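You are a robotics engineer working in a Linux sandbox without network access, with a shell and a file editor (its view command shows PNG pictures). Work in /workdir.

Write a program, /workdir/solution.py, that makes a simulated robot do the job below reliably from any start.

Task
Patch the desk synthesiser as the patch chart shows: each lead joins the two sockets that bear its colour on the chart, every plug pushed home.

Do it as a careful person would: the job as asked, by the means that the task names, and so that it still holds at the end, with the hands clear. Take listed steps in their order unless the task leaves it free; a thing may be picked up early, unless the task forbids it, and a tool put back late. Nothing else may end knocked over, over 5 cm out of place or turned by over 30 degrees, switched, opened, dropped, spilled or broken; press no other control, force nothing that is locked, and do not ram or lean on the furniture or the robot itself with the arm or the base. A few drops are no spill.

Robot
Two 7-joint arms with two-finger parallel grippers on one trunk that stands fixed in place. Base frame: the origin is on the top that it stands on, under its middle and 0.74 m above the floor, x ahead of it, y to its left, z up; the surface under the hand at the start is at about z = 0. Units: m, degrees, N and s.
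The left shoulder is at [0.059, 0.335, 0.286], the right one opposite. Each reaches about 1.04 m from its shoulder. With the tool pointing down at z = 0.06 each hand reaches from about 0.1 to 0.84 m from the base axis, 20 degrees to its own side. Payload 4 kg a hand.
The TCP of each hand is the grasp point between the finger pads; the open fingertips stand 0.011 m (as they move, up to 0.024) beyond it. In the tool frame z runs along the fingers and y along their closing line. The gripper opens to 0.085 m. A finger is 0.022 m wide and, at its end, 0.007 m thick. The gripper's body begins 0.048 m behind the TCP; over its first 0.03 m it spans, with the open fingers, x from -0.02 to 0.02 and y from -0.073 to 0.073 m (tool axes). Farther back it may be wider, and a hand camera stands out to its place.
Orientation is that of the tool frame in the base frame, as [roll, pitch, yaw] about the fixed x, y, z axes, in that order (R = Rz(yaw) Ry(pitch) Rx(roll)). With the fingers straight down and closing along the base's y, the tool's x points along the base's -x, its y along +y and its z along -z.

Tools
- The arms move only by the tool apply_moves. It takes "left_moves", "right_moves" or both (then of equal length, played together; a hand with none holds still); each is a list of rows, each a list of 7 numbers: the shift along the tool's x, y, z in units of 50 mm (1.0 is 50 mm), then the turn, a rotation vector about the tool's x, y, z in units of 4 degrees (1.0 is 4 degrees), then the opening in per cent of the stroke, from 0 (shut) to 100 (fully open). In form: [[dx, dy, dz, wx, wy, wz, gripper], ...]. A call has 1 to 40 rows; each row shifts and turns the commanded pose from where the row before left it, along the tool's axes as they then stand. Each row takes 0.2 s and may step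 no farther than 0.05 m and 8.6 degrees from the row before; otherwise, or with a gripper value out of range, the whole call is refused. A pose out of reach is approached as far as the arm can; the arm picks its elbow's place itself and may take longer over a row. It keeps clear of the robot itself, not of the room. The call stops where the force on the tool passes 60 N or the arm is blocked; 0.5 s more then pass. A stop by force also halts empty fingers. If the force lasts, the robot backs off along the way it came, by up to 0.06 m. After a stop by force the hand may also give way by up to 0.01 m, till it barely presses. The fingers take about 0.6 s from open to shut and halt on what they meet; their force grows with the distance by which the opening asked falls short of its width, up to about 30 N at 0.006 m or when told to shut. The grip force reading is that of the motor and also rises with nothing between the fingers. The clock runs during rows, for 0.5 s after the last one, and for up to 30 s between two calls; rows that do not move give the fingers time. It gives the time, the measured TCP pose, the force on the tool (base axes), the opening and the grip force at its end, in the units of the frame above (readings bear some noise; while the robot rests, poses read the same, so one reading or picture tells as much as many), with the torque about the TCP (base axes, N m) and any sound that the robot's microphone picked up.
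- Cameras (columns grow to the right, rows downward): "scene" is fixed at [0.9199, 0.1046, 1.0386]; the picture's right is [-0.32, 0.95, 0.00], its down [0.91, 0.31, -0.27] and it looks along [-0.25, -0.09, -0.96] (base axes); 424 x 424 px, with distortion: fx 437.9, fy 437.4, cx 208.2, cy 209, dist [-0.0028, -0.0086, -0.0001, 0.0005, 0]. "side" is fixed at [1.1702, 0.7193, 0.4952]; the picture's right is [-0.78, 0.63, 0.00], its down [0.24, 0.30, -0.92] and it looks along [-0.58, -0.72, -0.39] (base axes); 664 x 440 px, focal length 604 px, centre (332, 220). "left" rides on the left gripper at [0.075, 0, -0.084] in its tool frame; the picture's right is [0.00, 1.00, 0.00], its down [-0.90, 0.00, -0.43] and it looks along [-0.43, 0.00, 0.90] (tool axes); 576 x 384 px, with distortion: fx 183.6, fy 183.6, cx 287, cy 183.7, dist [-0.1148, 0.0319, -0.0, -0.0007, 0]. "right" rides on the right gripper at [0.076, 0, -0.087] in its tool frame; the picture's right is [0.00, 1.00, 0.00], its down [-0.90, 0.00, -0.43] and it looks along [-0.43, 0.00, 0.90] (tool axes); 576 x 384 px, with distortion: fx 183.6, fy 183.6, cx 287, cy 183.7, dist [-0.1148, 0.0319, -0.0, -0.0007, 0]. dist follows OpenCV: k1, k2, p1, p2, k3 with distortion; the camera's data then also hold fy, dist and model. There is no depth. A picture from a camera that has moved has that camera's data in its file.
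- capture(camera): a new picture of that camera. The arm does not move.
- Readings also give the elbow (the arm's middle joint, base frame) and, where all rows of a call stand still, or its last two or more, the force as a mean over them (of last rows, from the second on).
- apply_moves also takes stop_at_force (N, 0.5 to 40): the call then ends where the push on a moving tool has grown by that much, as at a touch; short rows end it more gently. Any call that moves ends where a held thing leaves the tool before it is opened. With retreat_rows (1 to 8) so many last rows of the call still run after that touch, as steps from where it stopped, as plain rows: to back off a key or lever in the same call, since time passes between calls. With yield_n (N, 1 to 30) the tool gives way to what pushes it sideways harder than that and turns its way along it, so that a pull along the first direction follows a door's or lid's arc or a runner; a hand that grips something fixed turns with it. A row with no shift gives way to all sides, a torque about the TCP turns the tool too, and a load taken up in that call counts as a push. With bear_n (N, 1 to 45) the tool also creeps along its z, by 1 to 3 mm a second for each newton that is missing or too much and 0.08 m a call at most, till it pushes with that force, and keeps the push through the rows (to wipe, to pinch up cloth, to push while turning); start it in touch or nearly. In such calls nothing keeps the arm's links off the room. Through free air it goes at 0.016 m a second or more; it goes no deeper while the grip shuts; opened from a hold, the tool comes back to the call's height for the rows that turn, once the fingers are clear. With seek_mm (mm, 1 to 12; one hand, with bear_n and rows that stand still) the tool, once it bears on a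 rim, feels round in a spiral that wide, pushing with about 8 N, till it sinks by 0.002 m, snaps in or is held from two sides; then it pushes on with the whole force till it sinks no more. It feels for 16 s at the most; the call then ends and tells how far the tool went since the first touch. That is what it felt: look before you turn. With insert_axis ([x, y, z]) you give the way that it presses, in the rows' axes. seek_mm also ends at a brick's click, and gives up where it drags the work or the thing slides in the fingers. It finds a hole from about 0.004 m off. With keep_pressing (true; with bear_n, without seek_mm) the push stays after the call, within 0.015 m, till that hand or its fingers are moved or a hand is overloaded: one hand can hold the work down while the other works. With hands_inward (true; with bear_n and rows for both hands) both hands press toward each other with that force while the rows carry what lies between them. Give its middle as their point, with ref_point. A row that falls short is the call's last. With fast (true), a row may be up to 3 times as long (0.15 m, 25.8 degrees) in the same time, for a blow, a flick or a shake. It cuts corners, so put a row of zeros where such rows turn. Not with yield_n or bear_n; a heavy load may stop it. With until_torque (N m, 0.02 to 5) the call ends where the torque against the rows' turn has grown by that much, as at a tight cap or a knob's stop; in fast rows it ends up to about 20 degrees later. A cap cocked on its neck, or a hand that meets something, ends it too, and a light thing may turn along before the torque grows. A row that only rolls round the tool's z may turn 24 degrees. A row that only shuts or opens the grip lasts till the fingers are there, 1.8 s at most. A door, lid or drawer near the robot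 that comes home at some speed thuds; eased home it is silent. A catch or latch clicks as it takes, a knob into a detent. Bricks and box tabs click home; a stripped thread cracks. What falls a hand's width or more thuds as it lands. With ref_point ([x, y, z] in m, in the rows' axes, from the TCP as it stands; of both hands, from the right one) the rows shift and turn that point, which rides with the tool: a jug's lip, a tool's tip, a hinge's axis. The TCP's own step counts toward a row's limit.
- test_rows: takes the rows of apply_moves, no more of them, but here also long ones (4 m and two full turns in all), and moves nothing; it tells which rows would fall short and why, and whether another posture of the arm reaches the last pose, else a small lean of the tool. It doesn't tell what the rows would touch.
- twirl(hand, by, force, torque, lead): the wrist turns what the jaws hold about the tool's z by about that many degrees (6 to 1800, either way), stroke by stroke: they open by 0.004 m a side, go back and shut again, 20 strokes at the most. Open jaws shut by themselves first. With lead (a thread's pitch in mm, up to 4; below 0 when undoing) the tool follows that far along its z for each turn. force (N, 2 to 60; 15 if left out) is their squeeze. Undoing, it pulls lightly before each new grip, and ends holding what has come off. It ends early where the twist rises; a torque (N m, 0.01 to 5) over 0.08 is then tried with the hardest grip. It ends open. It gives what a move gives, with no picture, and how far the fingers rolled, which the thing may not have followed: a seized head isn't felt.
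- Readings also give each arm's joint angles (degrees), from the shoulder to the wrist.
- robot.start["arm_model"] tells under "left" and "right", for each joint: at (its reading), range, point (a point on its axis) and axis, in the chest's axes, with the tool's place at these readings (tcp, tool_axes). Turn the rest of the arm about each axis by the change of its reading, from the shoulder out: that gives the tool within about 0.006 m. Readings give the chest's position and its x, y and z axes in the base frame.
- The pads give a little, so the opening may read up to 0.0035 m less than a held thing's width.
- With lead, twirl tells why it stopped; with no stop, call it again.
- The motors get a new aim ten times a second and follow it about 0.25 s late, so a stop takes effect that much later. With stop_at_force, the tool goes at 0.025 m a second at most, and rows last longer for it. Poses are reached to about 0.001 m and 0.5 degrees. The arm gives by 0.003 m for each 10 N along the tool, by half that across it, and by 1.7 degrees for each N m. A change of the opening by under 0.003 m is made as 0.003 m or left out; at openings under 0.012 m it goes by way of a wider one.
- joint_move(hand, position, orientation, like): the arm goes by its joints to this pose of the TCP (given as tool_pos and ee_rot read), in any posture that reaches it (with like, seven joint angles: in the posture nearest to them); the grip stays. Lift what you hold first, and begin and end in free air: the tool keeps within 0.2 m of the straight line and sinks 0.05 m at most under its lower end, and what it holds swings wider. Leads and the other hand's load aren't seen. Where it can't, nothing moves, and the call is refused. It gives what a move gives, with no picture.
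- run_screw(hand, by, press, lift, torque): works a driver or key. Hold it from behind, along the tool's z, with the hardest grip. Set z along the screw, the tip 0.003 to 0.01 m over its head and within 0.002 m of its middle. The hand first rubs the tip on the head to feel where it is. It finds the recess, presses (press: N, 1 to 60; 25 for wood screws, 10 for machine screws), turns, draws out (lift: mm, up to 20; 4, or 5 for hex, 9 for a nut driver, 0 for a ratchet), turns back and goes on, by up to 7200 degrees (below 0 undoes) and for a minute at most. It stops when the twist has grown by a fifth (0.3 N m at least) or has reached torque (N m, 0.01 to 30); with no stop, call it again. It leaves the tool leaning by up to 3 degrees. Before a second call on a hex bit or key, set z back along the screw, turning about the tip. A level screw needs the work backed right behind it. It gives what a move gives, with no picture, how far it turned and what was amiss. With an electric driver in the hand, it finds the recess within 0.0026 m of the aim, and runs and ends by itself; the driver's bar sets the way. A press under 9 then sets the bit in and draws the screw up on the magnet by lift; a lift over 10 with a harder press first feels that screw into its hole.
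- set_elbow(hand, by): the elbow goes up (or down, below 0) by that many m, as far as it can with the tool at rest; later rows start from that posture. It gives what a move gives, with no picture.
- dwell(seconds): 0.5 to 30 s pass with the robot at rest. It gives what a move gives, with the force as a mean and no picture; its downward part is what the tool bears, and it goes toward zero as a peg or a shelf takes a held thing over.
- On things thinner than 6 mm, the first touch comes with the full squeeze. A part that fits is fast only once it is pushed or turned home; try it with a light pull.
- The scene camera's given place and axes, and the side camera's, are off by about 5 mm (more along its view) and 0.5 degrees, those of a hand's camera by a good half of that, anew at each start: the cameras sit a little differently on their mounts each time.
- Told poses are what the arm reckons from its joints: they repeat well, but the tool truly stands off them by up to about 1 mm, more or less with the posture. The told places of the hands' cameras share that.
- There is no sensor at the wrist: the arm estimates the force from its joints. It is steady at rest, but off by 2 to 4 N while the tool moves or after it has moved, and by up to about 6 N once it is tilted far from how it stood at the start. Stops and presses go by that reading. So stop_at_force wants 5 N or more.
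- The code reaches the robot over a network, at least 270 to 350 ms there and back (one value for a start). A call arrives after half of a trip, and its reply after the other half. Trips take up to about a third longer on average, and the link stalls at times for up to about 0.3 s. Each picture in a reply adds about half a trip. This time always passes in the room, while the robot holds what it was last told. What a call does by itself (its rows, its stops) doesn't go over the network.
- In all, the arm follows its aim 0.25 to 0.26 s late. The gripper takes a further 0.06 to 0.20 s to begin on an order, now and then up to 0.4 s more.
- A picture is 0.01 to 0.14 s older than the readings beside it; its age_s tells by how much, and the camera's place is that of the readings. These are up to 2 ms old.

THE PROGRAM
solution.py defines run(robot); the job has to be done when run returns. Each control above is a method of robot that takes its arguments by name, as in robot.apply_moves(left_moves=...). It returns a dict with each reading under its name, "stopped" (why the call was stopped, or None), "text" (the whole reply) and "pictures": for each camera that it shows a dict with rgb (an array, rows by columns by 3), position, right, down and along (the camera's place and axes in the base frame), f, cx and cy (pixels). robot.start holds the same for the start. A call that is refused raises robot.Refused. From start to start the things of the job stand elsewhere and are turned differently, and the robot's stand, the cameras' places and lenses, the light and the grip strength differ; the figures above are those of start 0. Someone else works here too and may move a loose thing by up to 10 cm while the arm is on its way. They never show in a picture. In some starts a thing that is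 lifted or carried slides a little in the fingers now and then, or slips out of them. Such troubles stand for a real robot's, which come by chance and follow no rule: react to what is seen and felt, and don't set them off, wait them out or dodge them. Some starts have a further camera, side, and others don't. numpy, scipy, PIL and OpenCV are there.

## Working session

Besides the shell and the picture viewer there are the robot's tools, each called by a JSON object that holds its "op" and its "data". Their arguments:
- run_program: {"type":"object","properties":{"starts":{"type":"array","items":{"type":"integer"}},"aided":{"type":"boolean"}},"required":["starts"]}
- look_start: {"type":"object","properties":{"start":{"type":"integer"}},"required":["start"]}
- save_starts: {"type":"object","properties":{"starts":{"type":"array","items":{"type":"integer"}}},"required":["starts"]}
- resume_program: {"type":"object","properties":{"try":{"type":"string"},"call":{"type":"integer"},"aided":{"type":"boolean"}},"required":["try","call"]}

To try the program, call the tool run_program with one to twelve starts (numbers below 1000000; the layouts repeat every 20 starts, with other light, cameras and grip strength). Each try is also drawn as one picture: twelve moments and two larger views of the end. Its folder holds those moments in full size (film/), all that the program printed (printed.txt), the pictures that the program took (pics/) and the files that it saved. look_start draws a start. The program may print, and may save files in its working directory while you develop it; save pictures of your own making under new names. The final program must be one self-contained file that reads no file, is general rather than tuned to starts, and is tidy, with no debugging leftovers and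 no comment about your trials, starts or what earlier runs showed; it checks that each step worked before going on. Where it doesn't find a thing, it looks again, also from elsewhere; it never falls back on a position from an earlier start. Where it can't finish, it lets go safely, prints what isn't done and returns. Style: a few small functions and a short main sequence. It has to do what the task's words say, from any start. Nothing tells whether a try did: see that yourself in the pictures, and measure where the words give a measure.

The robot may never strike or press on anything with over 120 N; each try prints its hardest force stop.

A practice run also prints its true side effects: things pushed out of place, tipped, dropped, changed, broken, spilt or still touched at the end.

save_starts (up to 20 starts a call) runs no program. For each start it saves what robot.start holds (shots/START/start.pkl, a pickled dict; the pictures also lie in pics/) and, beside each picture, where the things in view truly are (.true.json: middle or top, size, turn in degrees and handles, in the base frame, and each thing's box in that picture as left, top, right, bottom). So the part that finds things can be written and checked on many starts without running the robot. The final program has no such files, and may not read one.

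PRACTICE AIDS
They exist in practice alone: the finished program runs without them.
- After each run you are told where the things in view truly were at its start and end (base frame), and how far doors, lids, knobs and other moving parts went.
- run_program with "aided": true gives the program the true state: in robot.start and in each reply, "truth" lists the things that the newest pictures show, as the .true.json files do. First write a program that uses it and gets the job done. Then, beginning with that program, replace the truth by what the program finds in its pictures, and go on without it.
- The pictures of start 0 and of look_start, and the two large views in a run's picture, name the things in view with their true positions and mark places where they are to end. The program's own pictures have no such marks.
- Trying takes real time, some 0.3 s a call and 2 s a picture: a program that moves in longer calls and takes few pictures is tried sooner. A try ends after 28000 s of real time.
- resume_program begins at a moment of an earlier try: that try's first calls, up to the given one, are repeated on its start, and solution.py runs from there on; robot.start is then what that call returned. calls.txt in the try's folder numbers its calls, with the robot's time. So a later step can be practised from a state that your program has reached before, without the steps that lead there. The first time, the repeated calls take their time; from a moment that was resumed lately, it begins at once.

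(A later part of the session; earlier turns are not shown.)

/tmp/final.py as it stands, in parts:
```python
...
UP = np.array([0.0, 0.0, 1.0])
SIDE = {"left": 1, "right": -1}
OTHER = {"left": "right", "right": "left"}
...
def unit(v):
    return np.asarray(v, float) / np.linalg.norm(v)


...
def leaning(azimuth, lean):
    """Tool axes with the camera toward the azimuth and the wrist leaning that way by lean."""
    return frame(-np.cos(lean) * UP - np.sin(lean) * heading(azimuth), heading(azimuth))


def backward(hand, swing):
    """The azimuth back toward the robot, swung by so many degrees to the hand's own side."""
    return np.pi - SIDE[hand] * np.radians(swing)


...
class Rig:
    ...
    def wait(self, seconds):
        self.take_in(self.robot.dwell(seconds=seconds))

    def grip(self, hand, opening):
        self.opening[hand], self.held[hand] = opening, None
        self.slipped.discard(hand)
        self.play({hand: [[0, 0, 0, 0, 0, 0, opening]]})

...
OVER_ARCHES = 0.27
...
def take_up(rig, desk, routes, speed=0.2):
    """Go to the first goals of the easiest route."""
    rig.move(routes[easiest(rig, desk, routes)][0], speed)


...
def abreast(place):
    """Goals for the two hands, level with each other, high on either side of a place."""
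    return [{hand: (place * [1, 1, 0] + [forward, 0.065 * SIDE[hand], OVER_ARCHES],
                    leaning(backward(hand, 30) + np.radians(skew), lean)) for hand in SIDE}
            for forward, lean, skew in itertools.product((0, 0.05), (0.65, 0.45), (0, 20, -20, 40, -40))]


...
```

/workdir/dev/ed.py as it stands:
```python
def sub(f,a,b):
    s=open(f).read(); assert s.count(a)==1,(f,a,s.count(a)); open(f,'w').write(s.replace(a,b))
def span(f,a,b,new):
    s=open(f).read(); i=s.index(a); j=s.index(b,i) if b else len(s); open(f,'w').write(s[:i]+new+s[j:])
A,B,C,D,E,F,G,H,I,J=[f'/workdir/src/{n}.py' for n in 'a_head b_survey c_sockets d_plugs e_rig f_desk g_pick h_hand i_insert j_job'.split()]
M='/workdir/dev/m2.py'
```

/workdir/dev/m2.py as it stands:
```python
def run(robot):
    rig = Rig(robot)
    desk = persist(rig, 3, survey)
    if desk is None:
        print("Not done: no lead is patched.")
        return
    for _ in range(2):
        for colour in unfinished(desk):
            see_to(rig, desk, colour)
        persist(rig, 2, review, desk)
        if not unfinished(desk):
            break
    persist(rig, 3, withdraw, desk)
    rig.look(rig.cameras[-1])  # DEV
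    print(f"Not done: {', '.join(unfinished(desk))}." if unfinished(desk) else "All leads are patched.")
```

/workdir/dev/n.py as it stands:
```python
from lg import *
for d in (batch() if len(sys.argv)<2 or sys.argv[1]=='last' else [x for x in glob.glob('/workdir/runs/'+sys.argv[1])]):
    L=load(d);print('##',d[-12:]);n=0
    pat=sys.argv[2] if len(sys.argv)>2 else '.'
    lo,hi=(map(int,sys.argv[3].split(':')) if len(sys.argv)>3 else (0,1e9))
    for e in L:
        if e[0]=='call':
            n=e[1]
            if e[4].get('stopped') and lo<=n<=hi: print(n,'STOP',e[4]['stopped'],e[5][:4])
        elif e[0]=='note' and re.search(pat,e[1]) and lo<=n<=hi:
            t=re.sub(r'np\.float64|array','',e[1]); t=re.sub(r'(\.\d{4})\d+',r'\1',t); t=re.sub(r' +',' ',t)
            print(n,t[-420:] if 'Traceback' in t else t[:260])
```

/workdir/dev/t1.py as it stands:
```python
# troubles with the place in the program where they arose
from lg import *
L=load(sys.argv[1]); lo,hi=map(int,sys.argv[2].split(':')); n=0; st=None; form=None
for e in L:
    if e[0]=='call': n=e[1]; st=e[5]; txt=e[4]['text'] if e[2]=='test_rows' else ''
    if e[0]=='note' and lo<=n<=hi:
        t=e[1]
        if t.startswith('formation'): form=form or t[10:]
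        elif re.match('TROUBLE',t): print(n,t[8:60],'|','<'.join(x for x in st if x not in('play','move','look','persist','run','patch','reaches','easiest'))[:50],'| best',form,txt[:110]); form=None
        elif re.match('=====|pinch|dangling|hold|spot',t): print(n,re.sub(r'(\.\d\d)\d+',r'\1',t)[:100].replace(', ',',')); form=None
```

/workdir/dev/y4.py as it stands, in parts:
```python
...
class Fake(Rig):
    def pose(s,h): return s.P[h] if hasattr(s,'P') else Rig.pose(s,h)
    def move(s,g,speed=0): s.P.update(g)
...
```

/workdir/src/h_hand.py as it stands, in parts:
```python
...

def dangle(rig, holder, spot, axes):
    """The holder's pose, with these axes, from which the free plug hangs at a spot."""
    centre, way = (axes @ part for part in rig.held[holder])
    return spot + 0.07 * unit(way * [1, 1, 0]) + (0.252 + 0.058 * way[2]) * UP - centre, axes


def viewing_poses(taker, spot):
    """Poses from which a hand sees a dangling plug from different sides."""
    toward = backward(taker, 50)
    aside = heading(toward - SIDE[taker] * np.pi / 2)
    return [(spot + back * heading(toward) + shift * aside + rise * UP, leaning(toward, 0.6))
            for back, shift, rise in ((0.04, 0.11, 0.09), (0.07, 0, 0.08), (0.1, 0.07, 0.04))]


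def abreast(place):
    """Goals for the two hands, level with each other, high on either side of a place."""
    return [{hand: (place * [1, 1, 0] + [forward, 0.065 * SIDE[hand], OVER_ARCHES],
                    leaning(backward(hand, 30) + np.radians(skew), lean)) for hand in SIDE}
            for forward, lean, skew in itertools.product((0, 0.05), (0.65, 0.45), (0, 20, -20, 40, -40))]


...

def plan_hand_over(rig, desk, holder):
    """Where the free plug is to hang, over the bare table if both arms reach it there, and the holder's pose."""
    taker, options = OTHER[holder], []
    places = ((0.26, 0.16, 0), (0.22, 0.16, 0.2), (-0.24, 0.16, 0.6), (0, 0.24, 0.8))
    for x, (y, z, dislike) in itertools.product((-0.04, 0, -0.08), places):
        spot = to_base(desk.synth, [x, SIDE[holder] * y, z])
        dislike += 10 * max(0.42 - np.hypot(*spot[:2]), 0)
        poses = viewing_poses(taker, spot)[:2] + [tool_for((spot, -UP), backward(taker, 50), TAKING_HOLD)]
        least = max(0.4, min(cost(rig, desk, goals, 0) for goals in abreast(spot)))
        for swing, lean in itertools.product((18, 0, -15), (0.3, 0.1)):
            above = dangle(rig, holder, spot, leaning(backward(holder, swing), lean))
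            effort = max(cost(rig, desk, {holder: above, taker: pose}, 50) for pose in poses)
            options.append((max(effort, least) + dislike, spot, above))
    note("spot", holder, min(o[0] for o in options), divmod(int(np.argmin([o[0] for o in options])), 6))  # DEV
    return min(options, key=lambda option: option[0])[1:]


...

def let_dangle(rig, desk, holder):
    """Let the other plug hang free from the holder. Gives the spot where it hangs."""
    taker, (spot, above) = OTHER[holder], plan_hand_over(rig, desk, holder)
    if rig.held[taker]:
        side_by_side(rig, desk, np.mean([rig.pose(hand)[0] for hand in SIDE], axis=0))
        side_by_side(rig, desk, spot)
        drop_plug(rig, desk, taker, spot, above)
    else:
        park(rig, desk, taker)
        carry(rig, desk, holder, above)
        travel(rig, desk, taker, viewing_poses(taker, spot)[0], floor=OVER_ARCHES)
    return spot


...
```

```bash
cd /workdir && python3 dev/n.py 037_start255 '.' 300:400 | cut -c1-180; ls runs/037_start255/ runs/037_start255/film; cat dev/c.py dev/p.py
```

```text
## 037_start255
303 align left 11 [-0.0, 0.6, -0.2]
303 align right 8 [-0.5, -0.0, 0.4]
303 hold left -1.0 [11, 8] [-13.6, 43.7, 44.0] [-16.5, 42.7, 41.1]
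303 formation 0.21 31 960
309 align left 10 [0.2, 0.4, 0.3]
309 aim left 0.001 [-0.4, -0.1, -0.2]
311 probe left [0.5, 0.0] [-0.4, 0.9, -1.5] [-2.0, -0.0, 6.0]
312 push [0.0, -0.2, -1.0] [-2.0, 2.0, 6.0] False 4.0
313 push [-0.3, 0.1, -2.0] [-1.0, 0.0, 9.0] False 3.1
314 push [-0.4, 0.1, -4.6] [-2.0, 2.0, 11.0] False 0.5
315 push [-0.6, 0.3, -5.3] [-1.0, 2.0, 14.0] False -0.1
320 push [0.2, 0.1, 0.0] [-1.0, 2.0, 5.0] False 12.6
321 push [0.0, 0.3, -0.1] [-1.0, 2.0, 11.0] False 12.5
322 push [-0.1, 0.4, -0.4] [-1.0, 3.0, 15.0] False 12.3
323 push [-0.2, 0.5, -0.7] [-1.0, 2.0, 18.0] False 12.0
324 push [0.1, 0.7, -1.5] [-1.0, 2.0, 22.0] False 11.3
325 push [-0.1, 0.8, -2.2] [-1.0, 2.0, 25.0] False 10.6
326 push [0.1, 0.6, -2.8] [-1.0, 2.0, 28.0] False 10.1
327 push [0.0, 0.7, -5.4] [0.0, -0.0, 27.0] False 7.5
328 push [-0.2, 0.6, -6.8] [0.0, 1.0, 32.0] True 6.1
329 push [0.2, 0.2, -8.6] [-2.0, 4.0, 38.0] True
335 formation 0.3 3 20
338 search (np.float32(15.0), (-0.014), (-0.012), (-0.1221))
338 follow 0 12 [-0.0191, 0.0012, -0.0, -0.1033]
341 align right 12 [3.9, 0.4, 0.1]
341 aim right 0.0 [-3.8, 1.3, -0.4]
343 probe right [0.5, -0.0] [1.0, 0.0, -0.8] [-3.0, 2.0, 11.0]
345 probe right [-0.2, 0.0] [-1.6, -0.0, 0.3] [-2.0, 1.0, 13.0]
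347 probe right [0.0, 0.0] [-0.4, 0.2, 0.2] [-3.0, 0.0, 15.0]
349 probe right [0.8, -0.7] [0.0, -1.4, 0.3] [-1.0, 0.0, 14.0]
351 probe right [1.7, 0.2] [1.3, 0.8, -4.0] [0.0, -0.0, 4.0]
352 push [0.4, -0.1, -2.9] [-2.0, -1.0, 4.0] False -0.4
353 push [-0.4, 0.1, -1.0] [-1.0, -1.0, 8.0] False 6.2
358 push [-0.2, 0.1, 0.0] [-1.0, -1.0, 7.0] False 9.6
359 push [-0.3, 0.2, -0.9] [-1.0, 0.0, 13.0] False 8.8
360 push [-0.2, 0.2, -1.8] [-2.0, 0.0, 18.0] False 7.9
361 push [-0.5, 0.1, -5.6] [2.0, 0.0, 15.0] True 4.1
362 push [-0.4, 0.0, -6.2] [-1.0, -2.0, 29.0] True
366 STOP stopped in row 3 (right hand): the force on the tool changed by as much as was asked; the commanded pose now lies on the row's line, as far along as the tool got ['feel_to
366 snag right [-1.3, 2.9, 1.8] [0.3414, -0.1643, 0.1176]
369 STOP stopped in row 3 (right hand): the force on the tool changed by as much as was asked; the commanded pose now lies on the row's line, as far along as the tool got ['feel_to
369 snag right [1.4, -1.8, -2.7] [0.3307, -0.1409, 0.1172]
371 STOP stopped in row 4 (right hand): the force on the tool changed by as much as was asked; the commanded pose now lies on the row's line, as far along as the tool got ['feel_to
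371 snag right [-0.4, -2.6, -2.0] [0.3415, -0.1543, 0.1255]
372 STOP stopped in row 8 (right hand): the force on the tool changed by as much as was asked; the commanded pose now lies on the row's line, as far along as the tool got ['feel_to
373 STOP stopped in row 2 (right hand): the force on the tool changed by as much as was asked; the commanded pose now lies on the row's line, as far along as the tool got ['feel_to
373 snag right [-0.4, -0.6, -3.0] [0.3534, -0.1534, 0.1267]
374 STOP stopped in row 5 (right hand): the force on the tool changed by as much as was asked; the commanded pose now lies on the row's line, as far along as the tool got ['feel_to
375 STOP stopped in row 2 (right hand): the force on the tool changed by as much as was asked; the commanded pose now lies on the row's line, as far along as the tool got ['feel_to
375 snag right [0.9, -0.4, -2.0] [0.3616, -0.1532, 0.1255]
376 STOP stopped in row 3 (right hand): the force on the tool changed by as much as was asked; the commanded pose now lies on the row's line, as far along as the tool got ['feel_to
377 STOP stopped in row 3 (right hand): the force on the tool changed by as much as was asked; the commanded pose now lies on the row's line, as far along as the tool got ['feel_to
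377 snag right [1.1, 0.4, 0.1] [0.3649, -0.1543, 0.126]
378 STOP stopped in row 3 (right hand): the force on the tool changed by as much as was asked; the commanded pose now lies on the row's line, as far along as the tool got ['feel_to
379 STOP stopped in row 2 (right hand): the force on the tool changed by as much as was asked; the commanded pose now lies on the row's line, as far along as the tool got ['feel_to
379 snag right [0.7, 0.1, -0.4] [0.3659, -0.1553, 0.1269]
380 STOP stopped in row 3 (right hand): the force on the tool changed by as much as was asked; the commanded pose now lies on the row's line, as far along as the tool got ['feel_to
381 STOP stopped in row 2 (right hand): the force on the tool changed by as much as was asked; the commanded pose now lies on the row's line, as far along as the tool got ['feel_to
381 snag right [1.7, -0.3, -2.1] [0.3708, -0.1557, 0.127]
382 STOP stopped in row 2 (right hand): the force on the tool changed by as much as was asked; the commanded pose now lies on the row's line, as far along as the tool got ['feel_to
382 TROUBLE patch something holds the hand back 688.5
385 STOP stopped in row 12 (right hand): the force on the tool changed by as much as was asked; the commanded pose now lies on the row's line, as far along as the tool got ['feel_t
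385 snag right [2.8, 1.9, -1.6] [0.3725, -0.1609, 0.1933]
387 STOP stopped in row 12 (right hand): the force on the tool changed by as much as was asked; the commanded pose now lies on the row's line, as far along as the tool got ['feel_t
387 snag right [0.1, 2.7, 0.3] [0.3941, -0.1452, 0.2102]
389 STOP stopped in row 19 (right hand): the force on the tool changed by as much as was asked; the commanded pose now lies on the row's line, as far along as the tool got ['feel_t
390 ===== orange 712.6
391 STOP stopped in row 16 (right hand): the force on the tool changed by as much as was asked; the commanded pose now lies on the row's line, as far along as the tool got ['feel_t
391 snag right [0.3, 0.2, -0.8] [0.4131, -0.1432, 0.2499]
392 STOP stopped in row 20 (right hand): the force on the tool changed by as much as was asked; the commanded pose now lies on the row's line, as far along as the tool got ['feel_t
396 formation 0.53 3 20
397 halt 9
399 halt 12
runs/037_start255/:
calls.txt
film
film.png
log.pkl
pics
printed.txt
solution.py

runs/037_start255/film:
00_0s.png
01_75s.png
02_208s.png
03_388s.png
04_730s.png
05_1009s.png
06_1533s.png
07_2047s.png
08_2490s.png
09_2907s.png
10_3572s.png
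11_4120s.png
# c.py run lo:hi [colour]
from lg import *
L=load(sys.argv[1]);lo,hi=map(int,sys.argv[2].split(':'));col=sys.argv[3] if len(sys.argv)>3 else None
for e in L:
    if e[0]=='call' and lo<=e[1]<=hi:
        r=e[4];s=f"{e[1]} {e[2][:5]} {'<'.join(x for x in e[5][:5] if x not in('play','look','run','patch','move'))[:40]}"
        if 'clock' in r:
            hs=[h for h in SIDE if h+'_moves' in e[3]]
            s+=f" t{r['clock']:.0f}"+''.join(f" {h[0].upper()}{len(e[3][h+'_moves'])} {np.round(np.array(r[h+'_tool_pos'])*1000).astype(int).tolist()} w{r[h+'_gripper_width']*1000:.1f} F{np.round(r[h+'_contact_force']).astype(int).tolist()}"+(f" q{np.round(r[h+'_joint angles']).astype(int).tolist()}" if len(sys.argv)>4 else '') for h in hs)
            x=[l for l in r['text'].split('\n') if not l.startswith(('left_','right_','chest','clock')) and 'joints allow' not in l]
            if x: s+=' '+' '.join(x)[:200]
        if col and r.get('truth') and e[2]=='capture': s+=' '+str([(np.round(np.array(t['centre'])*1000).astype(int).tolist(),t['tilt']) for t in r['truth'] if t['name']==col+' plug'])
        print(s.replace(', ',','))
# p.py run "calls" cols scale [crop]
from lg import *
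ims=[]
for spec in sys.argv[1].split(';'):
    d,sel=spec.split(':');C=caps(load(d));sel=eval(sel)
    for c in C:
        if c['n'] in sel:
            im=pic(c['e'])[1]['rgb'][...,::-1].copy()
            if c['cam']=='side': im=im[56:,88:]
            if len(sys.argv)>4: y0,y1,x0,x1=eval(sys.argv[4]);im=im[y0:y1,x0:x1].copy()
            cv2.putText(im,f"{c['n']}{c['cam'][0]}",(2,12),0,0.45,(255,0,255));ims.append(im)
cv2.imwrite('view/a.png',mont(ims,int(sys.argv[2]),float(sys.argv[3])))
```

```bash
cd /workdir && python3 dev/p.py "037_start255:range(296,392)" 3 1.0 && python3 -c "
from PIL import Image; print(Image.open('view/a.png').size)"
```

```text
(1728, 1152)
```

View /workdir/view/a.png

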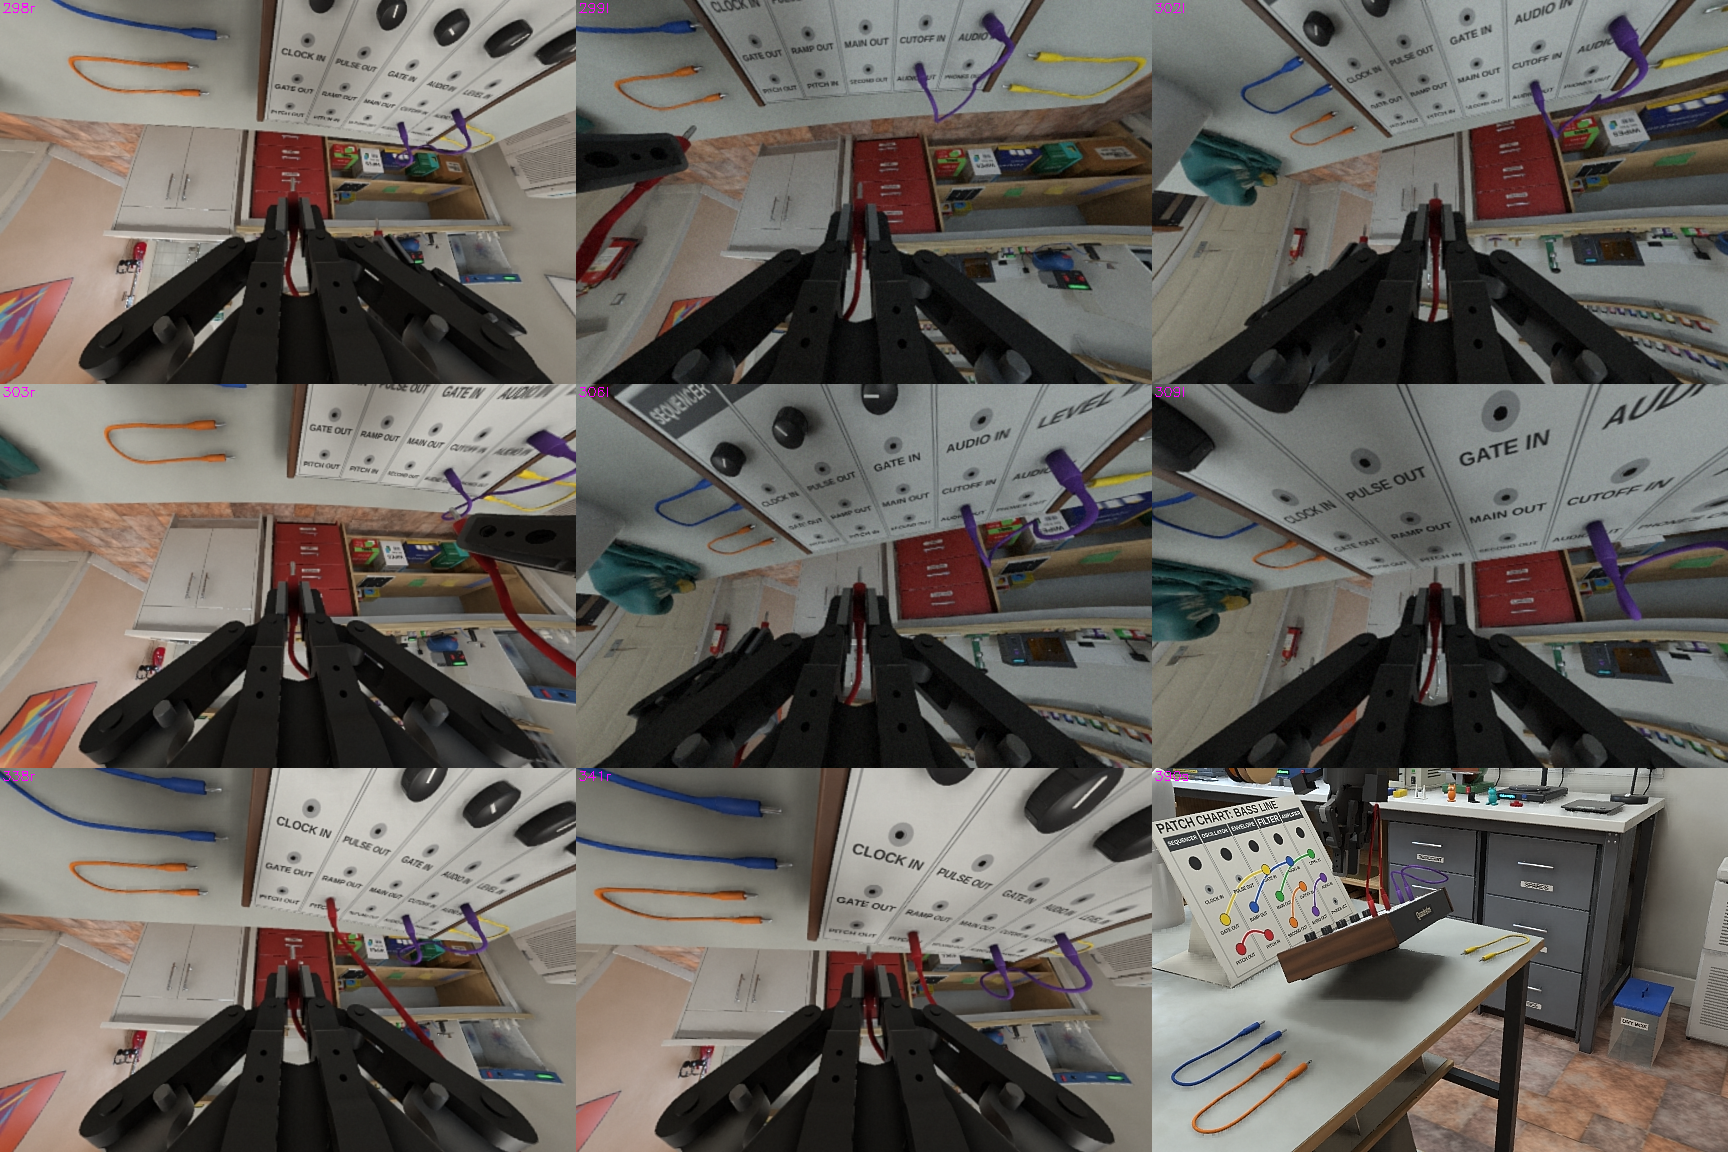

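```bash
cd /workdir && for r in runs/03[1-7]*; do n=$(basename $r); python3 dev/n.py $n 'snag' 2>/dev/null | grep snag | head -14 | sed "s/^/$n /" | cut -c1-110; done | grep -v 037_start255 | head -90
```

```text
033_start49 526 snag left [-1.0, 0.3, -0.2] [0.4424, 0.1087, 0.1771]
033_start49 527 snag left [0.3, 0.6, -0.7] [0.4422, 0.1089, 0.1812]
033_start49 529 snag left [17.4, -1.7, 5.3] [0.4603, 0.1068, 0.1929]
033_start49 533 snag left [1.2, 0.5, -2.8] [0.5074, 0.1024, 0.1989]
033_start49 535 snag left [12.7, 4.3, 10.5] [0.5776, 0.0953, 0.2138]
033_start95 545 snag left [-1.3, -0.4, -1.3] [0.5623, 0.2407, 0.2295]
033_start95 779 snag left [-2.4, 0.8, 2.0] [0.4324, -0.0099, 0.1746]
033_start95 780 snag left [1.0, -0.1, 0.5] [0.4322, -0.0106, 0.179]
033_start95 825 snag left [0.2, -0.6, -1.1] [0.6876, 0.1029, 0.2097]
033_start95 839 snag left [1.4, -2.3, 1.3] [0.6668, 0.0295, 0.2674]
033_start95 841 snag left [-0.9, 1.6, -1.5] [0.6644, 0.0304, 0.2794]
033_start95 930 snag left [-1.6, -1.9, 2.9] [0.3939, -0.0433, 0.2013]
033_start95 934 snag left [6.0, -29.8, -12.2] [0.3812, -0.0547, 0.1987]
033_start95 938 snag left [0.5, 0.1, -0.5] [0.3891, -0.0762, 0.1959]
033_start95 939 snag left [0.0, 0.0, 0.1] [0.3891, -0.0762, 0.1959]
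033_start95 1027 snag left [0.2, 0.2, -0.8] [0.619, -0.0139, 0.2289]
037_start195 1107 snag right [-1.0, 2.1, -2.5] [0.2275, -0.285, 0.2325]
037_start215 376 snag right [-4.3, 3.4, 4.5] [0.3238, -0.1532, 0.116]
037_start235 380 snag left [-0.6, -0.7, -1.9] [0.428, -0.119, 0.1712]
037_start235 381 snag left [-0.1, 0.3, 1.6] [0.4285, -0.1185, 0.1742]
```

```bash
cd /workdir && python3 dev/c.py 033_start49 523:540 none q | cut -c1-260; echo; python3 dev/c.py 033_start95 926:945 none q | cut -c1-260; echo;  python3 dev/c.py 037_start215 373:382 none q | cut -c1-260;  python3 dev/c.py 037_start235 377:386 none q | cut -c1-260
```

```text
523 apply nudge<relax<push_home<plug_in t957 L2 [461,122,85] w9.5 F[-2,2,-1] q[17,58,-58,114,87,87,24]
524 apply grip<let_go<plug_in t958 L1 [460,122,85] w25.3 F[-3,2,-1] q[17,58,-58,114,87,87,24]
525 apply glide<let_go<plug_in t960 L4 [443,108,113] w25.3 F[-1,1,-2] q[19,55,-60,114,82,89,25]
526 apply lift<lift_clear<let_go<plug_in t964 L20 [442,109,177] w25.3 F[-2,2,-2] q[16,47,-65,110,76,91,33] stopped in row 11 (left hand): the force on the tool changed by as much as was asked (hand on the other arm); the commanded pose now lies on the row's li
527 apply lift<lift_clear<let_go<plug_in t966 L20 [442,109,181] w25.3 F[-2,2,-3] q[16,47,-65,110,75,91,34] stopped in row 3 (left hand): the force on the tool changed by as much as was asked (hand on the other arm); the commanded pose now lies on the row's lin
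528 apply glide<lift_clear<let_go t967 L4 [460,106,188] w24.8 F[-20,4,-8] q[15,46,-65,109,78,90,37]
529 apply lift<lift_clear<let_go<plug_in t969 L20 [460,107,193] w25.3 F[-2,2,-2] q[15,46,-65,109,77,91,38] stopped in row 5 (left hand): the force on the tool changed by as much as was asked (hand on the other arm); the commanded pose now lies on the row's lin
530 apply glide<lift_clear<let_go t971 L7 [500,103,185] w25.3 F[-2,0,-2] q[-8,55,-79,90,61,84,72]
531 set_e trim<glide<lift_clear<let_go t973
532 apply glide<lift_clear<let_go t974 L4 [508,102,183] w25.3 F[-1,0,-2] q[-8,53,-72,84,50,79,82]
533 apply lift<lift_clear<let_go<plug_in t977 L20 [507,102,199] w24.8 F[0,1,-5] q[-8,52,-72,83,49,81,83] stopped in row 8 (left hand): the force on the tool changed by as much as was asked; the commanded pose now lies on the row's line,as far along as the tool
534 apply glide<lift_clear<let_go t979 L8 [576,95,202] w24.5 F[-14,-4,-12] q[-2,57,-69,65,50,89,94]
535 apply lift<lift_clear<let_go<plug_in t982 L20 [578,95,214] w25.3 F[-1,1,-1] q[-2,56,-68,63,49,90,95] stopped in row 8 (left hand): the force on the tool changed by as much as was asked; the commanded pose now lies on the row's line,as far along as the tool
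536 apply glide<lift_clear<let_go t983 L4 [614,108,203] w25.3 F[-1,1,-2] q[-2,58,-67,58,51,90,100]
537 apply lift<lift_clear<let_go<plug_in t988 L20 [614,108,250] w25.3 F[-2,0,-2] q[0,56,-67,52,50,95,102]
538 apply lift<lift_clear<travel<park<come_over t993 L20 [614,108,269] w25.3 F[-1,1,-1] q[1,55,-68,49,50,98,103]
539 apply glide<travel<park t997 L14 [479,500,340] w25.3 F[-1,1,-1] q[-61,35,-73,75,34,92,87]
540 test_ reaches<easiest<come_over<take_aim<plug_

926 apply nudge<push_home<plug_in t1710 L3 [415,-51,85] w9.6 F[0,5,25] q[26,56,-57,122,111,71,46]
927 apply nudge<relax<push_home<plug_in t1711 L2 [416,-51,85] w9.1 F[2,2,2] q[25,56,-58,122,110,70,48]
928 apply grip<let_go<plug_in t1712 L1 [416,-51,85] w25.2 F[1,0,-1] q[25,56,-58,122,110,70,48]
929 apply glide<let_go<plug_in t1714 L4 [395,-44,113] w25.2 F[2,1,-1] q[25,51,-61,124,105,71,48]
930 apply lift<lift_clear<let_go<plug_in t1719 L20 [394,-43,201] w25.2 F[0,-1,2] q[19,40,-70,119,90,68,62] stopped in row 15 (left hand): the force on the tool changed by as much as was asked (hand on the other arm); the commanded pose now lies on the row's li
931 apply glide<lift_clear<let_go t1721 L7 [383,-51,196] w23.5 F[-4,19,6] q[11,52,-79,92,59,77,102]
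932 apply glide<lift_clear<let_go t1723 L4 [380,-56,194] w22.8 F[-6,30,12] q[13,55,-78,85,54,83,106]
933 apply lift<lift_clear<let_go<plug_in t1725 L20 [382,-55,199] w25.2 F[0,0,-1] q[13,54,-78,84,54,83,106] stopped in row 5 (left hand): the force on the tool changed by as much as was asked (hand on the other arm); the commanded pose now lies on the row's lin
934 set_e trim<lift<lift_clear<let_go<plug_in t1726
935 apply glide<lift_clear<let_go t1728 L5 [389,-77,192] w21.6 F[-8,36,13] q[18,51,-68,80,48,79,112]
936 apply grip<let_go<back_off<persist t1729 L1 [389,-77,192] w22.1 F[-8,36,13] q[18,51,-68,80,48,79,112]
937 apply glide<let_go<back_off t1731 L4 [389,-77,196] w21.6 F[-8,36,8] q[19,51,-68,79,47,80,113] left hand out of reach,approached as far as the arm can: row 2 (row 2: the arm would meet the other arm; short by 0.012 m and 0.0 degrees)
938 apply lift<lift_clear<let_go<back_off<persist t1736 L20 [389,-76,196] w21.6 F[-8,36,7] q[19,51,-68,79,47,80,113]
939 apply lift<lift_clear<let_go<back_off<persist t1740 L20 [389,-76,196] w21.6 F[-8,36,7] q[19,51,-68,79,47,80,113]
940 apply glide<lift_clear<let_go t1742 L4 [406,-77,207] w23.3 F[-6,15,3] q[18,51,-68,76,47,81,116]
941 test_ reaches<easiest<take_up<inspect
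942 apply glide<take_up<inspect t1746 L11 [436,-94,226] w25.2 F[0,2,-1] q[3,44,-74,103,71,49,121] R11 [324,-130,205] w9.1 F[4,-1,0] q[27,35,-69,127,65,89,22]
943 set_e trim<glide<take_up<inspect t1747
944 apply glide<take_up<inspect t1749 L4 [440,-92,232] w25.2 F[1,0,-2] q[-1,42,-75,109,80,41,120] R4 [317,-130,208] w9.1 F[2,2,1] q[32,42,-72,127,65,99,12]
945 captu measure_hold<inspect<persist

373 apply nudge<relax<push_home<plug_in t693 R2 [340,-162,85] w9.2 F[3,-4,-1] q[26,56,-62,130,77,89,-1]
374 apply grip<let_go<plug_in t694 R1 [339,-160,85] w25.2 F[1,-2,0] q[26,56,-62,130,76,89,0]
375 apply glide<let_go<plug_in t696 R4 [323,-150,110] w24.4 F[5,-7,-6] q[27,54,-66,128,71,91,2]
376 apply feel_to<lift_clear<let_go<plug_in t698 R20 [324,-153,116] w24.8 F[1,-4,-2] q[26,52,-66,127,69,91,3] stopped in row 3 (right hand): the force on the tool changed by as much as was asked; the commanded pose now lies on the row's line,as far along as th
377 apply feel_to<lift_clear<let_go<plug_in t703 R20 [293,-129,106] w25.2 F[-1,-2,0] q[-10,59,-90,127,65,72,29]
378 set_e trim<feel_to<lift_clear<let_go<plug_in t704
379 apply feel_to<lift_clear<let_go<plug_in t711 R20 [294,-128,251] w25.2 F[-1,0,-2] q[-22,37,-98,112,38,77,54]
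380 captu persist<see_to
381 apply feel_to<lift_clear<travel<park<pick_up t717 R20 [294,-128,268] w25.2 F[0,-2,-2] q[-23,37,-101,110,37,80,54]
382 apply glide<travel<park t720 R11 [435,-407,322] w25.2 F[-2,0,0] q[-61,47,-103,90,46,99,68]
377 apply nudge<relax<push_home<plug_in t697 L2 [436,-139,83] w9.2 F[3,-2,1] q[4,65,-67,112,116,35,112]
378 apply grip<let_go<plug_in t698 L1 [436,-139,83] w25.3 F[3,-1,0] q[4,65,-67,112,116,35,112]
379 apply glide<let_go<plug_in t700 L4 [428,-118,111] w25.3 F[2,-1,0] q[1,60,-68,115,112,34,112]
380 apply feel_to<lift_clear<let_go<plug_in t703 L20 [428,-119,171] w25.3 F[2,-1,-2] q[-1,52,-72,112,94,31,125] stopped in row 10 (left hand): the force on the tool changed by as much as was asked; the commanded pose now lies on the row's line,as far along as 
381 apply feel_to<lift_clear<let_go<plug_in t705 L20 [428,-118,174] w25.3 F[2,-1,0] q[-1,52,-72,112,93,31,126] stopped in row 3 (left hand): the force on the tool changed by as much as was asked; the commanded pose now lies on the row's line,as far along as th
382 apply feel_to<lift_clear<let_go<plug_in t710 L20 [440,-96,183] w25.3 F[1,-2,0] q[-6,51,-74,112,88,30,133]
383 apply feel_to<lift_clear<let_go<plug_in t714 L20 [440,-94,251] w25.3 F[2,-2,1] q[-10,48,-83,107,72,38,146]
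384 apply feel_to<lift_clear<travel<park<come_over t719 L20 [440,-95,268] w25.3 F[2,-1,0] q[-10,48,-86,105,69,40,149]
385 apply glide<travel<park t727 L32 [476,426,329] w25.3 F[0,1,0] q[-61,33,-76,83,28,86,100]
386 apply glide<travel<park t728 L5 [480,500,342] w25.3 F[0,0,0] q[-59,33,-67,75,30,91,90]
```

```bash
cd /workdir && python3 dev/t1.py 037_start235 200:640 | cut -c1-170; python3 dev/n.py 037_start235 'best' | head -20; python3 dev/p.py "037_start235:list(range(560,606))" 3 1.0
```

```text
214 pinch red left [0.21,-0.18,0.00] [0.95,0.28,-0.00] [18] -90 0 0.00
220 spot left 1.18 (9,2)
230 dangling 0.91 [0.00,0.00,0.00] [0.0,0.0,-1.0]
239 spot right 1.13 (5,0)
254 dangling 0.70 [0.08,0.07,0.00] [0.27,-0.83,-0.47]
269 dangling 0.75 [0.07,0.06,0.00] [0.16,-0.93,-0.30]
269 patch no way for the hands is clear 495.0 | find_dangling<hand_over<take_both<see_to | best 53.69 5 6 
269 spot right 1.2 (3,0)
283 dangling 0.89 [-0.05,0.00,-0.00] [0.15,0.48,-0.85]
291 dangling 0.76 [0.0,-0.00,-0.00] [0.11,0.77,-0.62]
291 patch no way for the hands is clear 552.0 | find_dangling<hand_over<take_both<see_to | best 4.87 3 6 
291 spot right 1.24 (4,0)
305 dangling 0.95 [-0.05,0.00,-0.00] [0.15,0.48,-0.85]
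313 dangling 0.92 [0.0,0.0,-0.00] [0.15,0.48,-0.85]
336 hold right -0.5 [3,7] [-13.6,43.7,44.0] [-14.1,44.2,45.7]
341 hold left 0.8 [14,7] [-13.6,43.7,44.0] [-15.2,44.3,39.6]
396 patch the pin sticks at the socket's mouth 742.8 | nudge<press<slide_in<plug_in | best 0.22 47 1008 
402 hold right -2.2 [9,4] [-14.1,44.2,45.7] [-18.6,43.8,33.3]
406 hold right -2.5 [7,11] [-18.6,43.8,33.3] [-25.3,42.1,24.2]
406 patch the plug sits badly in the right hand 763.1 | measure_hold<inspect<see_to | best None 
418 spot left 0.80 (9,0)
443 dangling 0.54 [-0.05,0.05,0.06] [0.05,0.88,-0.47]
454 dangling 0.92 [-0.04,0.03,-0.04] [-0.11,-0.77,-0.62]
479 hold right -1.0 [6,9] [-13.6,43.7,44.0] [-17.4,43.5,41.1]
483 hold left 3.8 [8,4] [-11.9,47.3,40.0] [-11.3,50.8,41.7]
487 hold left 0.3 [8,2] [-11.3,50.8,41.7] [-12.0,50.8,38.0]
493 patch the plug has slid in the left hand 931.3 | sight_socket<take_aim<plug_in<see_to | best 0.22 47 1096 
495 patch the plug slipped in the left hand 937.7 | feel_to<lift_clear<back_off<see_to | best None 
495 spot right 1.24 (4,0)
518 dangling 0.69 [0.08,0.07,0.00] [0.32,-0.71,-0.62]
523 patch the plug slipped in the right hand 985.7 | glide<take_up<turn_kink<hand_over<take_both | best 1.86 11 78 
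534 ===== red 1013.8
552 patch a move was stopped: stopped in row 7 (right ha | glide<travel<pinch<pick_up<take_both | best 0.2 0 20 
575 patch a move was stopped: stopped in row 7 (left han | glide<travel<pinch<pick_up<take_both | best 0.2 0 20 
600 pinch red right [0.41,-0.23,0.00] [1.0,0.0,0.0] [0] -90 0.05 None
600 patch the plug is no longer where it lay 1154.3 | pinch<pick_up<take_both<see_to | best None 
623 patch a hand did not get where it was sent 1209.8 | glide<travel<pinch<pick_up<take_both | best 0.2 0 20 
## 037_start235
64 best 1.0 2
200 best 2.4 2
380 STOP stopped in row 10 (left hand): the force on the tool changed by as much as was asked; the commanded pose now lies on the row's line, as far along as the tool got ['feel_to', 'lift_clear', 'let_go', 'plug_in']
381 STOP stopped in row 3 (left hand): the force on the tool changed by as much as was asked; the commanded pose now lies on the row's line, as far along as the tool got ['feel_to', 'lift_clear', 'let_go', 'plug_in']
495 STOP stopped in row 14 (left hand): the force on the tool changed by as much as was asked; the commanded pose now lies on the row's line, as far along as the tool got ['feel_to', 'lift_clear', 'back_off', 'persist']
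523 STOP stopped in row 7 (right hand): the held thing left the tool; the commanded pose is now the measured one ['play', 'glide', 'move', 'take_up']
544 best 44.1736 1
552 STOP stopped in row 7 (right hand): the force on the tool passed its limit at 94 N (the readings are from after the stop); the commanded pose is now the measured one ['play', 'glide', 'move', 'travel']
566 best 45.843 1
575 STOP stopped in row 7 (left hand): the force on the tool passed its limit at 60 N (the readings are from after the stop); the commanded pose is now the measured one ['play', 'glide', 'move', 'travel']
591 best 45.8865 1
614 best 47.4276 1
639 best 47.2147 1
661 best 38.8575 1
666 STOP stopped in row 7 (right hand): the force on the tool passed its limit at 106 N (the readings are from after the stop); the commanded pose is now the measured one ['play', 'glide', 'move', 'travel']
686 best 48.1789 1
711 best 2.2082 2
858 best 0.0 2
974 best 2.4 2
```

View /workdir/view/a.png

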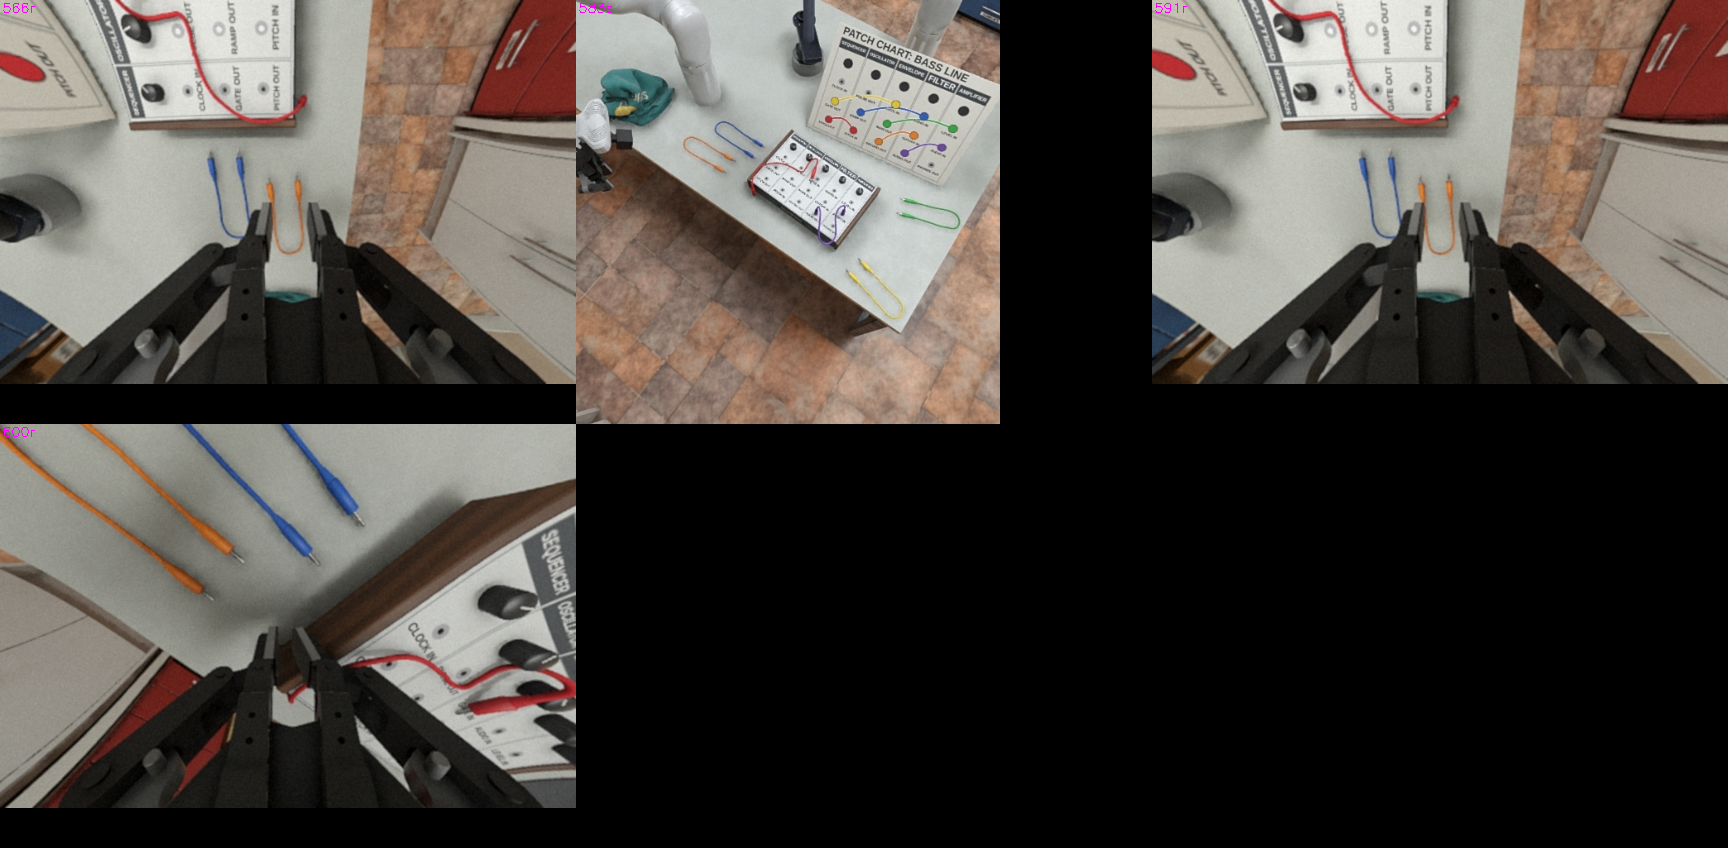

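```bash
cd /workdir && cp -r src src_v8 && for r in runs/03[1-7]*; do n=$(basename $r); python3 dev/n.py $n '^best' 2>/dev/null | grep best | awk -v n=$n '$3>2.6{print n,$0}'; done | head -40; cat dev/m10.py; python3 - <<'EOF'
import sys; sys.path.insert(0,'dev')
from ed import *
# backward holds
sub(H,'''def dangle(rig, holder, spot, axes):''','''def held_backward(rig, hand):
    """Whether the hand's plug points away from its camera, and the cable leaves toward that."""
    return bool(rig.held[hand]) and rig.held[hand][1][0] < 0


def offering(rig, hand, swing, lean):
    """Leaning tool axes with which the held plug's cable leaves upward, and so isn't kinked."""
    if held_backward(rig, hand):
        return leaning(backward(hand, swing - 120), -lean)
    return leaning(backward(hand, swing), lean)


def dangle(rig, holder, spot, axes):''')
span(H,'def abreast(place):','def plan_hand_over','''def abreast(rig, place):
    """Goals for the two hands, level with each other, high on either side of a place."""
    return [{hand: (place * [1, 1, 0] + [forward, 0.065 * SIDE[hand], OVER_ARCHES],
                    offering(rig, hand, 30 - SIDE[hand] * skew, lean)) for hand in SIDE}
            for forward, lean, skew in itertools.product((0, 0.05), (0.65, 0.45), (0, 20, -20, 40, -40))]


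def side_by_side(rig, desk, place):
    take_up(rig, desk, [[goals] for goals in abreast(rig, place)], 0.15)


''')
sub(H,'for goals in abreast(spot)))','for goals in abreast(rig, spot)))')
sub(H,'leaning(backward(holder, swing), lean))','offering(rig, holder, swing, lean))')
span(H,'''    toward = backward(taker, 50)
    axes = leaning(toward, 0.7)''','def let_dangle','''    axes = offering(rig, taker, 50, 0.7)
    away = unit(axes[:, 2] * [-1, -1, 0])
    rise = 0.035 + 0.045 * (1 + (axes @ rig.held[taker][1])[2]) + 0.02 * len(rig.slipped)
    place = spot + 0.04 * held_backward(rig, taker) * away
    take_up(rig, desk, [[{OTHER[taker]: above, taker: (place + [aside, SIDE[taker] * aside, rise], axes)}]
                        for aside in (0, 0.015, 0.03, 0.045)], 0.15)
    rig.grip(taker, 50)
    rig.move({taker: (rig.pose(taker)[0] + 0.06 * away + max(0.07 - rise, 0) * UP, axes)})
    rig.wait(3)


''')
EOF
cat dev/y4.py | head -40; cat dev/lg.py | head -30
```

```text
033_start95 824 best 4.0309 2
035_start115 428 best 4.2174 2
035_start115 787 best 4.147 2
035_start115 800 best 5.3226 2
035_start115 825 best 5.5003 2
035_start115 837 best 5.947 2
035_start115 856 best 6.4186 2
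036_start155 411 best 2.8912 2
036_start86 529 best 2.9 2
037_start235 544 best 44.1736 1
037_start235 566 best 45.843 1
037_start235 591 best 45.8865 1
037_start235 614 best 47.4276 1
037_start235 639 best 47.2147 1
037_start235 661 best 38.8575 1
037_start235 686 best 48.1789 1
037_start235 1331 best 11.0062 2
037_start235 1354 best 4.3098 1
037_start235 1381 best 68.1628 1
037_start235 1407 best 4.8806 1
037_start235 1431 best 68.7647 1
037_start235 1454 best 7.7558 1
037_start235 1483 best 69.4948 1
037_start235 1503 best 66.4951 1
037_start235 1523 best 3.6843 1
037_start235 1549 best 4.8561 1
037_start235 1575 best 4.8843 1
def run(robot):
    rig,desk=resume(robot)
    persist(rig,3,patch,desk,'blue')
from lg import *
import time,json
st=pickle.load(open('dev/stands.pkl','rb'))
class R: pass
P={'purple':[9,13],'red':[10,11],'orange':[8,12],'green':[4,7],'blue':[3,6],'yellow':[2,5]}
class Fake(Rig):
    def pose(s,h): return s.P[h] if hasattr(s,'P') else Rig.pose(s,h)
    def move(s,g,speed=0): s.P.update(g)
    def look(s,c): return None
    def reaches(s,r): return True
    def at_ease(s,h): return True
G=inspect.__globals__
G['measure_hold']=lambda *a: [9,9]; G['lift_clear']=lambda *a: None; G['follow_synth']=lambda *a: None; G['settle_arm']=lambda *a: None
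def sw(rig,desk,h): return round(SIDE[h]*np.degrees((desk.synth[3]-facing(rig,h))%(2*np.pi)-np.pi))
a=np.radians(float(sys.argv[2])) if len(sys.argv)>2 else None
HOLD=TAKING_HOLD if a is None else (np.array([0.0006,0,0.0235]),np.array([np.sin(a),0,np.cos(a)]))
for s in eval(sys.argv[1]):
    r=R();r.start=pickle.load(open(f'shots/{s}/start.pkl','rb'));rig=Fake(r);rig.P={h:rest_pose(h) for h in SIDE};desk=Desk(*st[s]);desk.patches=P;desk.stands={h:desk.synth for h in SIDE};out=[]
    G['note']=lambda *a: out.append(f"{a[1]:.1f}")
    t=time.time()
    for col in working_order(P):
        so=sockets_of(desk,col);rig.held={h:HOLD for h in SIDE};rig.opening={h:0 for h in SIDE};out.append('|'+col[0])
        try:
            side_by_side(rig, desk, to_base(desk.synth, np.mean(SOCKETS[desk.patches[col]], axis=0) - [0.02, 0, 0]))
            for h in so: inspect(rig,desk,h,col,so[h]);out[-1]+=f"/{sw(rig,desk,h)}"
            for h in list(so)[::-1]:
                come_over(rig,desk,h,so[h],rig.held[h],0.015);out[-1]+=f"/{sw(rig,desk,h)}";rig.held[h]=None;rig.P[h]=(rig.P[h][0]+0.1*UP,rig.P[h][1]);desk.seated.add(so[h])
        except Trouble: out.append('FAIL')
    print(s,' '.join(out),round(time.time()-t))
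import sys,pickle,glob,re,os;sys.path.insert(0,'/workdir/dev')
from mont import *
exec(''.join(open(f).read() for f in sorted(glob.glob('/workdir/src/[a-y]_*.py'))))
np.set_printoptions(precision=4,suppress=True,linewidth=200)
def note(*a): pass
def batch(k=-1):
    ds=sorted(glob.glob('/workdir/runs/*'),key=lambda d:(d.split('/')[-1][:3],int(d.split('start')[-1])));ids=sorted({d.split('/')[-1][:3] for d in ds}); i=ids[k] if isinstance(k,int) else k
    return [d for d in ds if d.split('/')[-1][:3]==i]
def load(d):
    if not os.path.exists(d): d='/workdir/runs/'+d
    return pickle.load(open(d+'/log.pkl','rb'))
def pic(e):
    c=e[3]['camera'];p=dict(e[4]['pictures'][c]);p['rgb']=cv2.imdecode(p['rgb'],1);return c,p
def caps(L):
    out=[];last=L[0][1];mount={h:np.zeros(6) for h in SIDE};synth=None
    for e in L:
        if e[0]=='note':
            m=re.match(r'mount (\w+) (\[.*?\]) (\[.*?\])',e[1])
            if m: mount=dict(mount);mount[m[1]]=np.array(eval(m[2]));synth=np.array(eval(m[3]))
        if e[0]!='call':continue
        if e[2]=='capture': out.append(dict(n=e[1],e=e,cam=e[3]['camera'],st=e[5],last=last,mount=mount,synth=synth,truth=e[4].get('truth')))
        elif 'clock' in e[4]: last=e[4]
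    return out
def vw(c):
    cam,p=pic(c['e']);v=View(cam,p);v.raw=p['rgb'];return v.shifted(c['mount'][cam]) if cam in SIDE else v
def pose_of(r,h): return np.array(r[h+'_tool_pos']),Rotation.from_euler('xyz',r[h+'_ee_rot'],degrees=True).as_matrix()
def notes(L): return [e[1] for e in L if e[0]=='note']
```

```bash
cd /workdir && ls -d src_v* && diff src_v8/h_hand.py src/h_hand.py
```

```text
src_v1
src_v2
src_v3
src_v4
src_v5
src_v6
src_v7
src_v8
25a26,37
> def held_backward(rig, hand):
>     """Whether the hand's plug points away from its camera, and the cable leaves toward that."""
>     return bool(rig.held[hand]) and rig.held[hand][1][0] < 0
> 
> 
> def offering(rig, hand, swing, lean):
>     """Leaning tool axes with which the held plug's cable leaves upward, and so isn't kinked."""
>     if held_backward(rig, hand):
>         return leaning(backward(hand, swing - 120), -lean)
>     return leaning(backward(hand, swing), lean)
> 
> 
40c52
< def abreast(place):
---
> def abreast(rig, place):
43c55
<                     leaning(backward(hand, 30) + np.radians(skew), lean)) for hand in SIDE}
---
>                     offering(rig, hand, 30 - SIDE[hand] * skew, lean)) for hand in SIDE}
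48c60
<     take_up(rig, desk, [[goals] for goals in abreast(place)], 0.15)
---
>     take_up(rig, desk, [[goals] for goals in abreast(rig, place)], 0.15)
59c71
<         least = max(0.4, min(cost(rig, desk, goals, 0) for goals in abreast(spot)))
---
>         least = max(0.4, min(cost(rig, desk, goals, 0) for goals in abreast(rig, spot)))
61c73
<             above = dangle(rig, holder, spot, leaning(backward(holder, swing), lean))
---
>             above = dangle(rig, holder, spot, offering(rig, holder, swing, lean))
70,71c82,83
<     toward = backward(taker, 50)
<     axes = leaning(toward, 0.7)
---
>     axes = offering(rig, taker, 50, 0.7)
>     away = unit(axes[:, 2] * [-1, -1, 0])
73c85,86
<     take_up(rig, desk, [[{OTHER[taker]: above, taker: (spot + [aside, SIDE[taker] * aside, rise], axes)}]
---
>     place = spot + 0.04 * held_backward(rig, taker) * away
>     take_up(rig, desk, [[{OTHER[taker]: above, taker: (place + [aside, SIDE[taker] * aside, rise], axes)}]
76c89
<     rig.move({taker: (rig.pose(taker)[0] + 0.06 * heading(toward) + max(0.07 - rise, 0) * UP, axes)})
---
>     rig.move({taker: (rig.pose(taker)[0] + 0.06 * away + max(0.07 - rise, 0) * UP, axes)})
```

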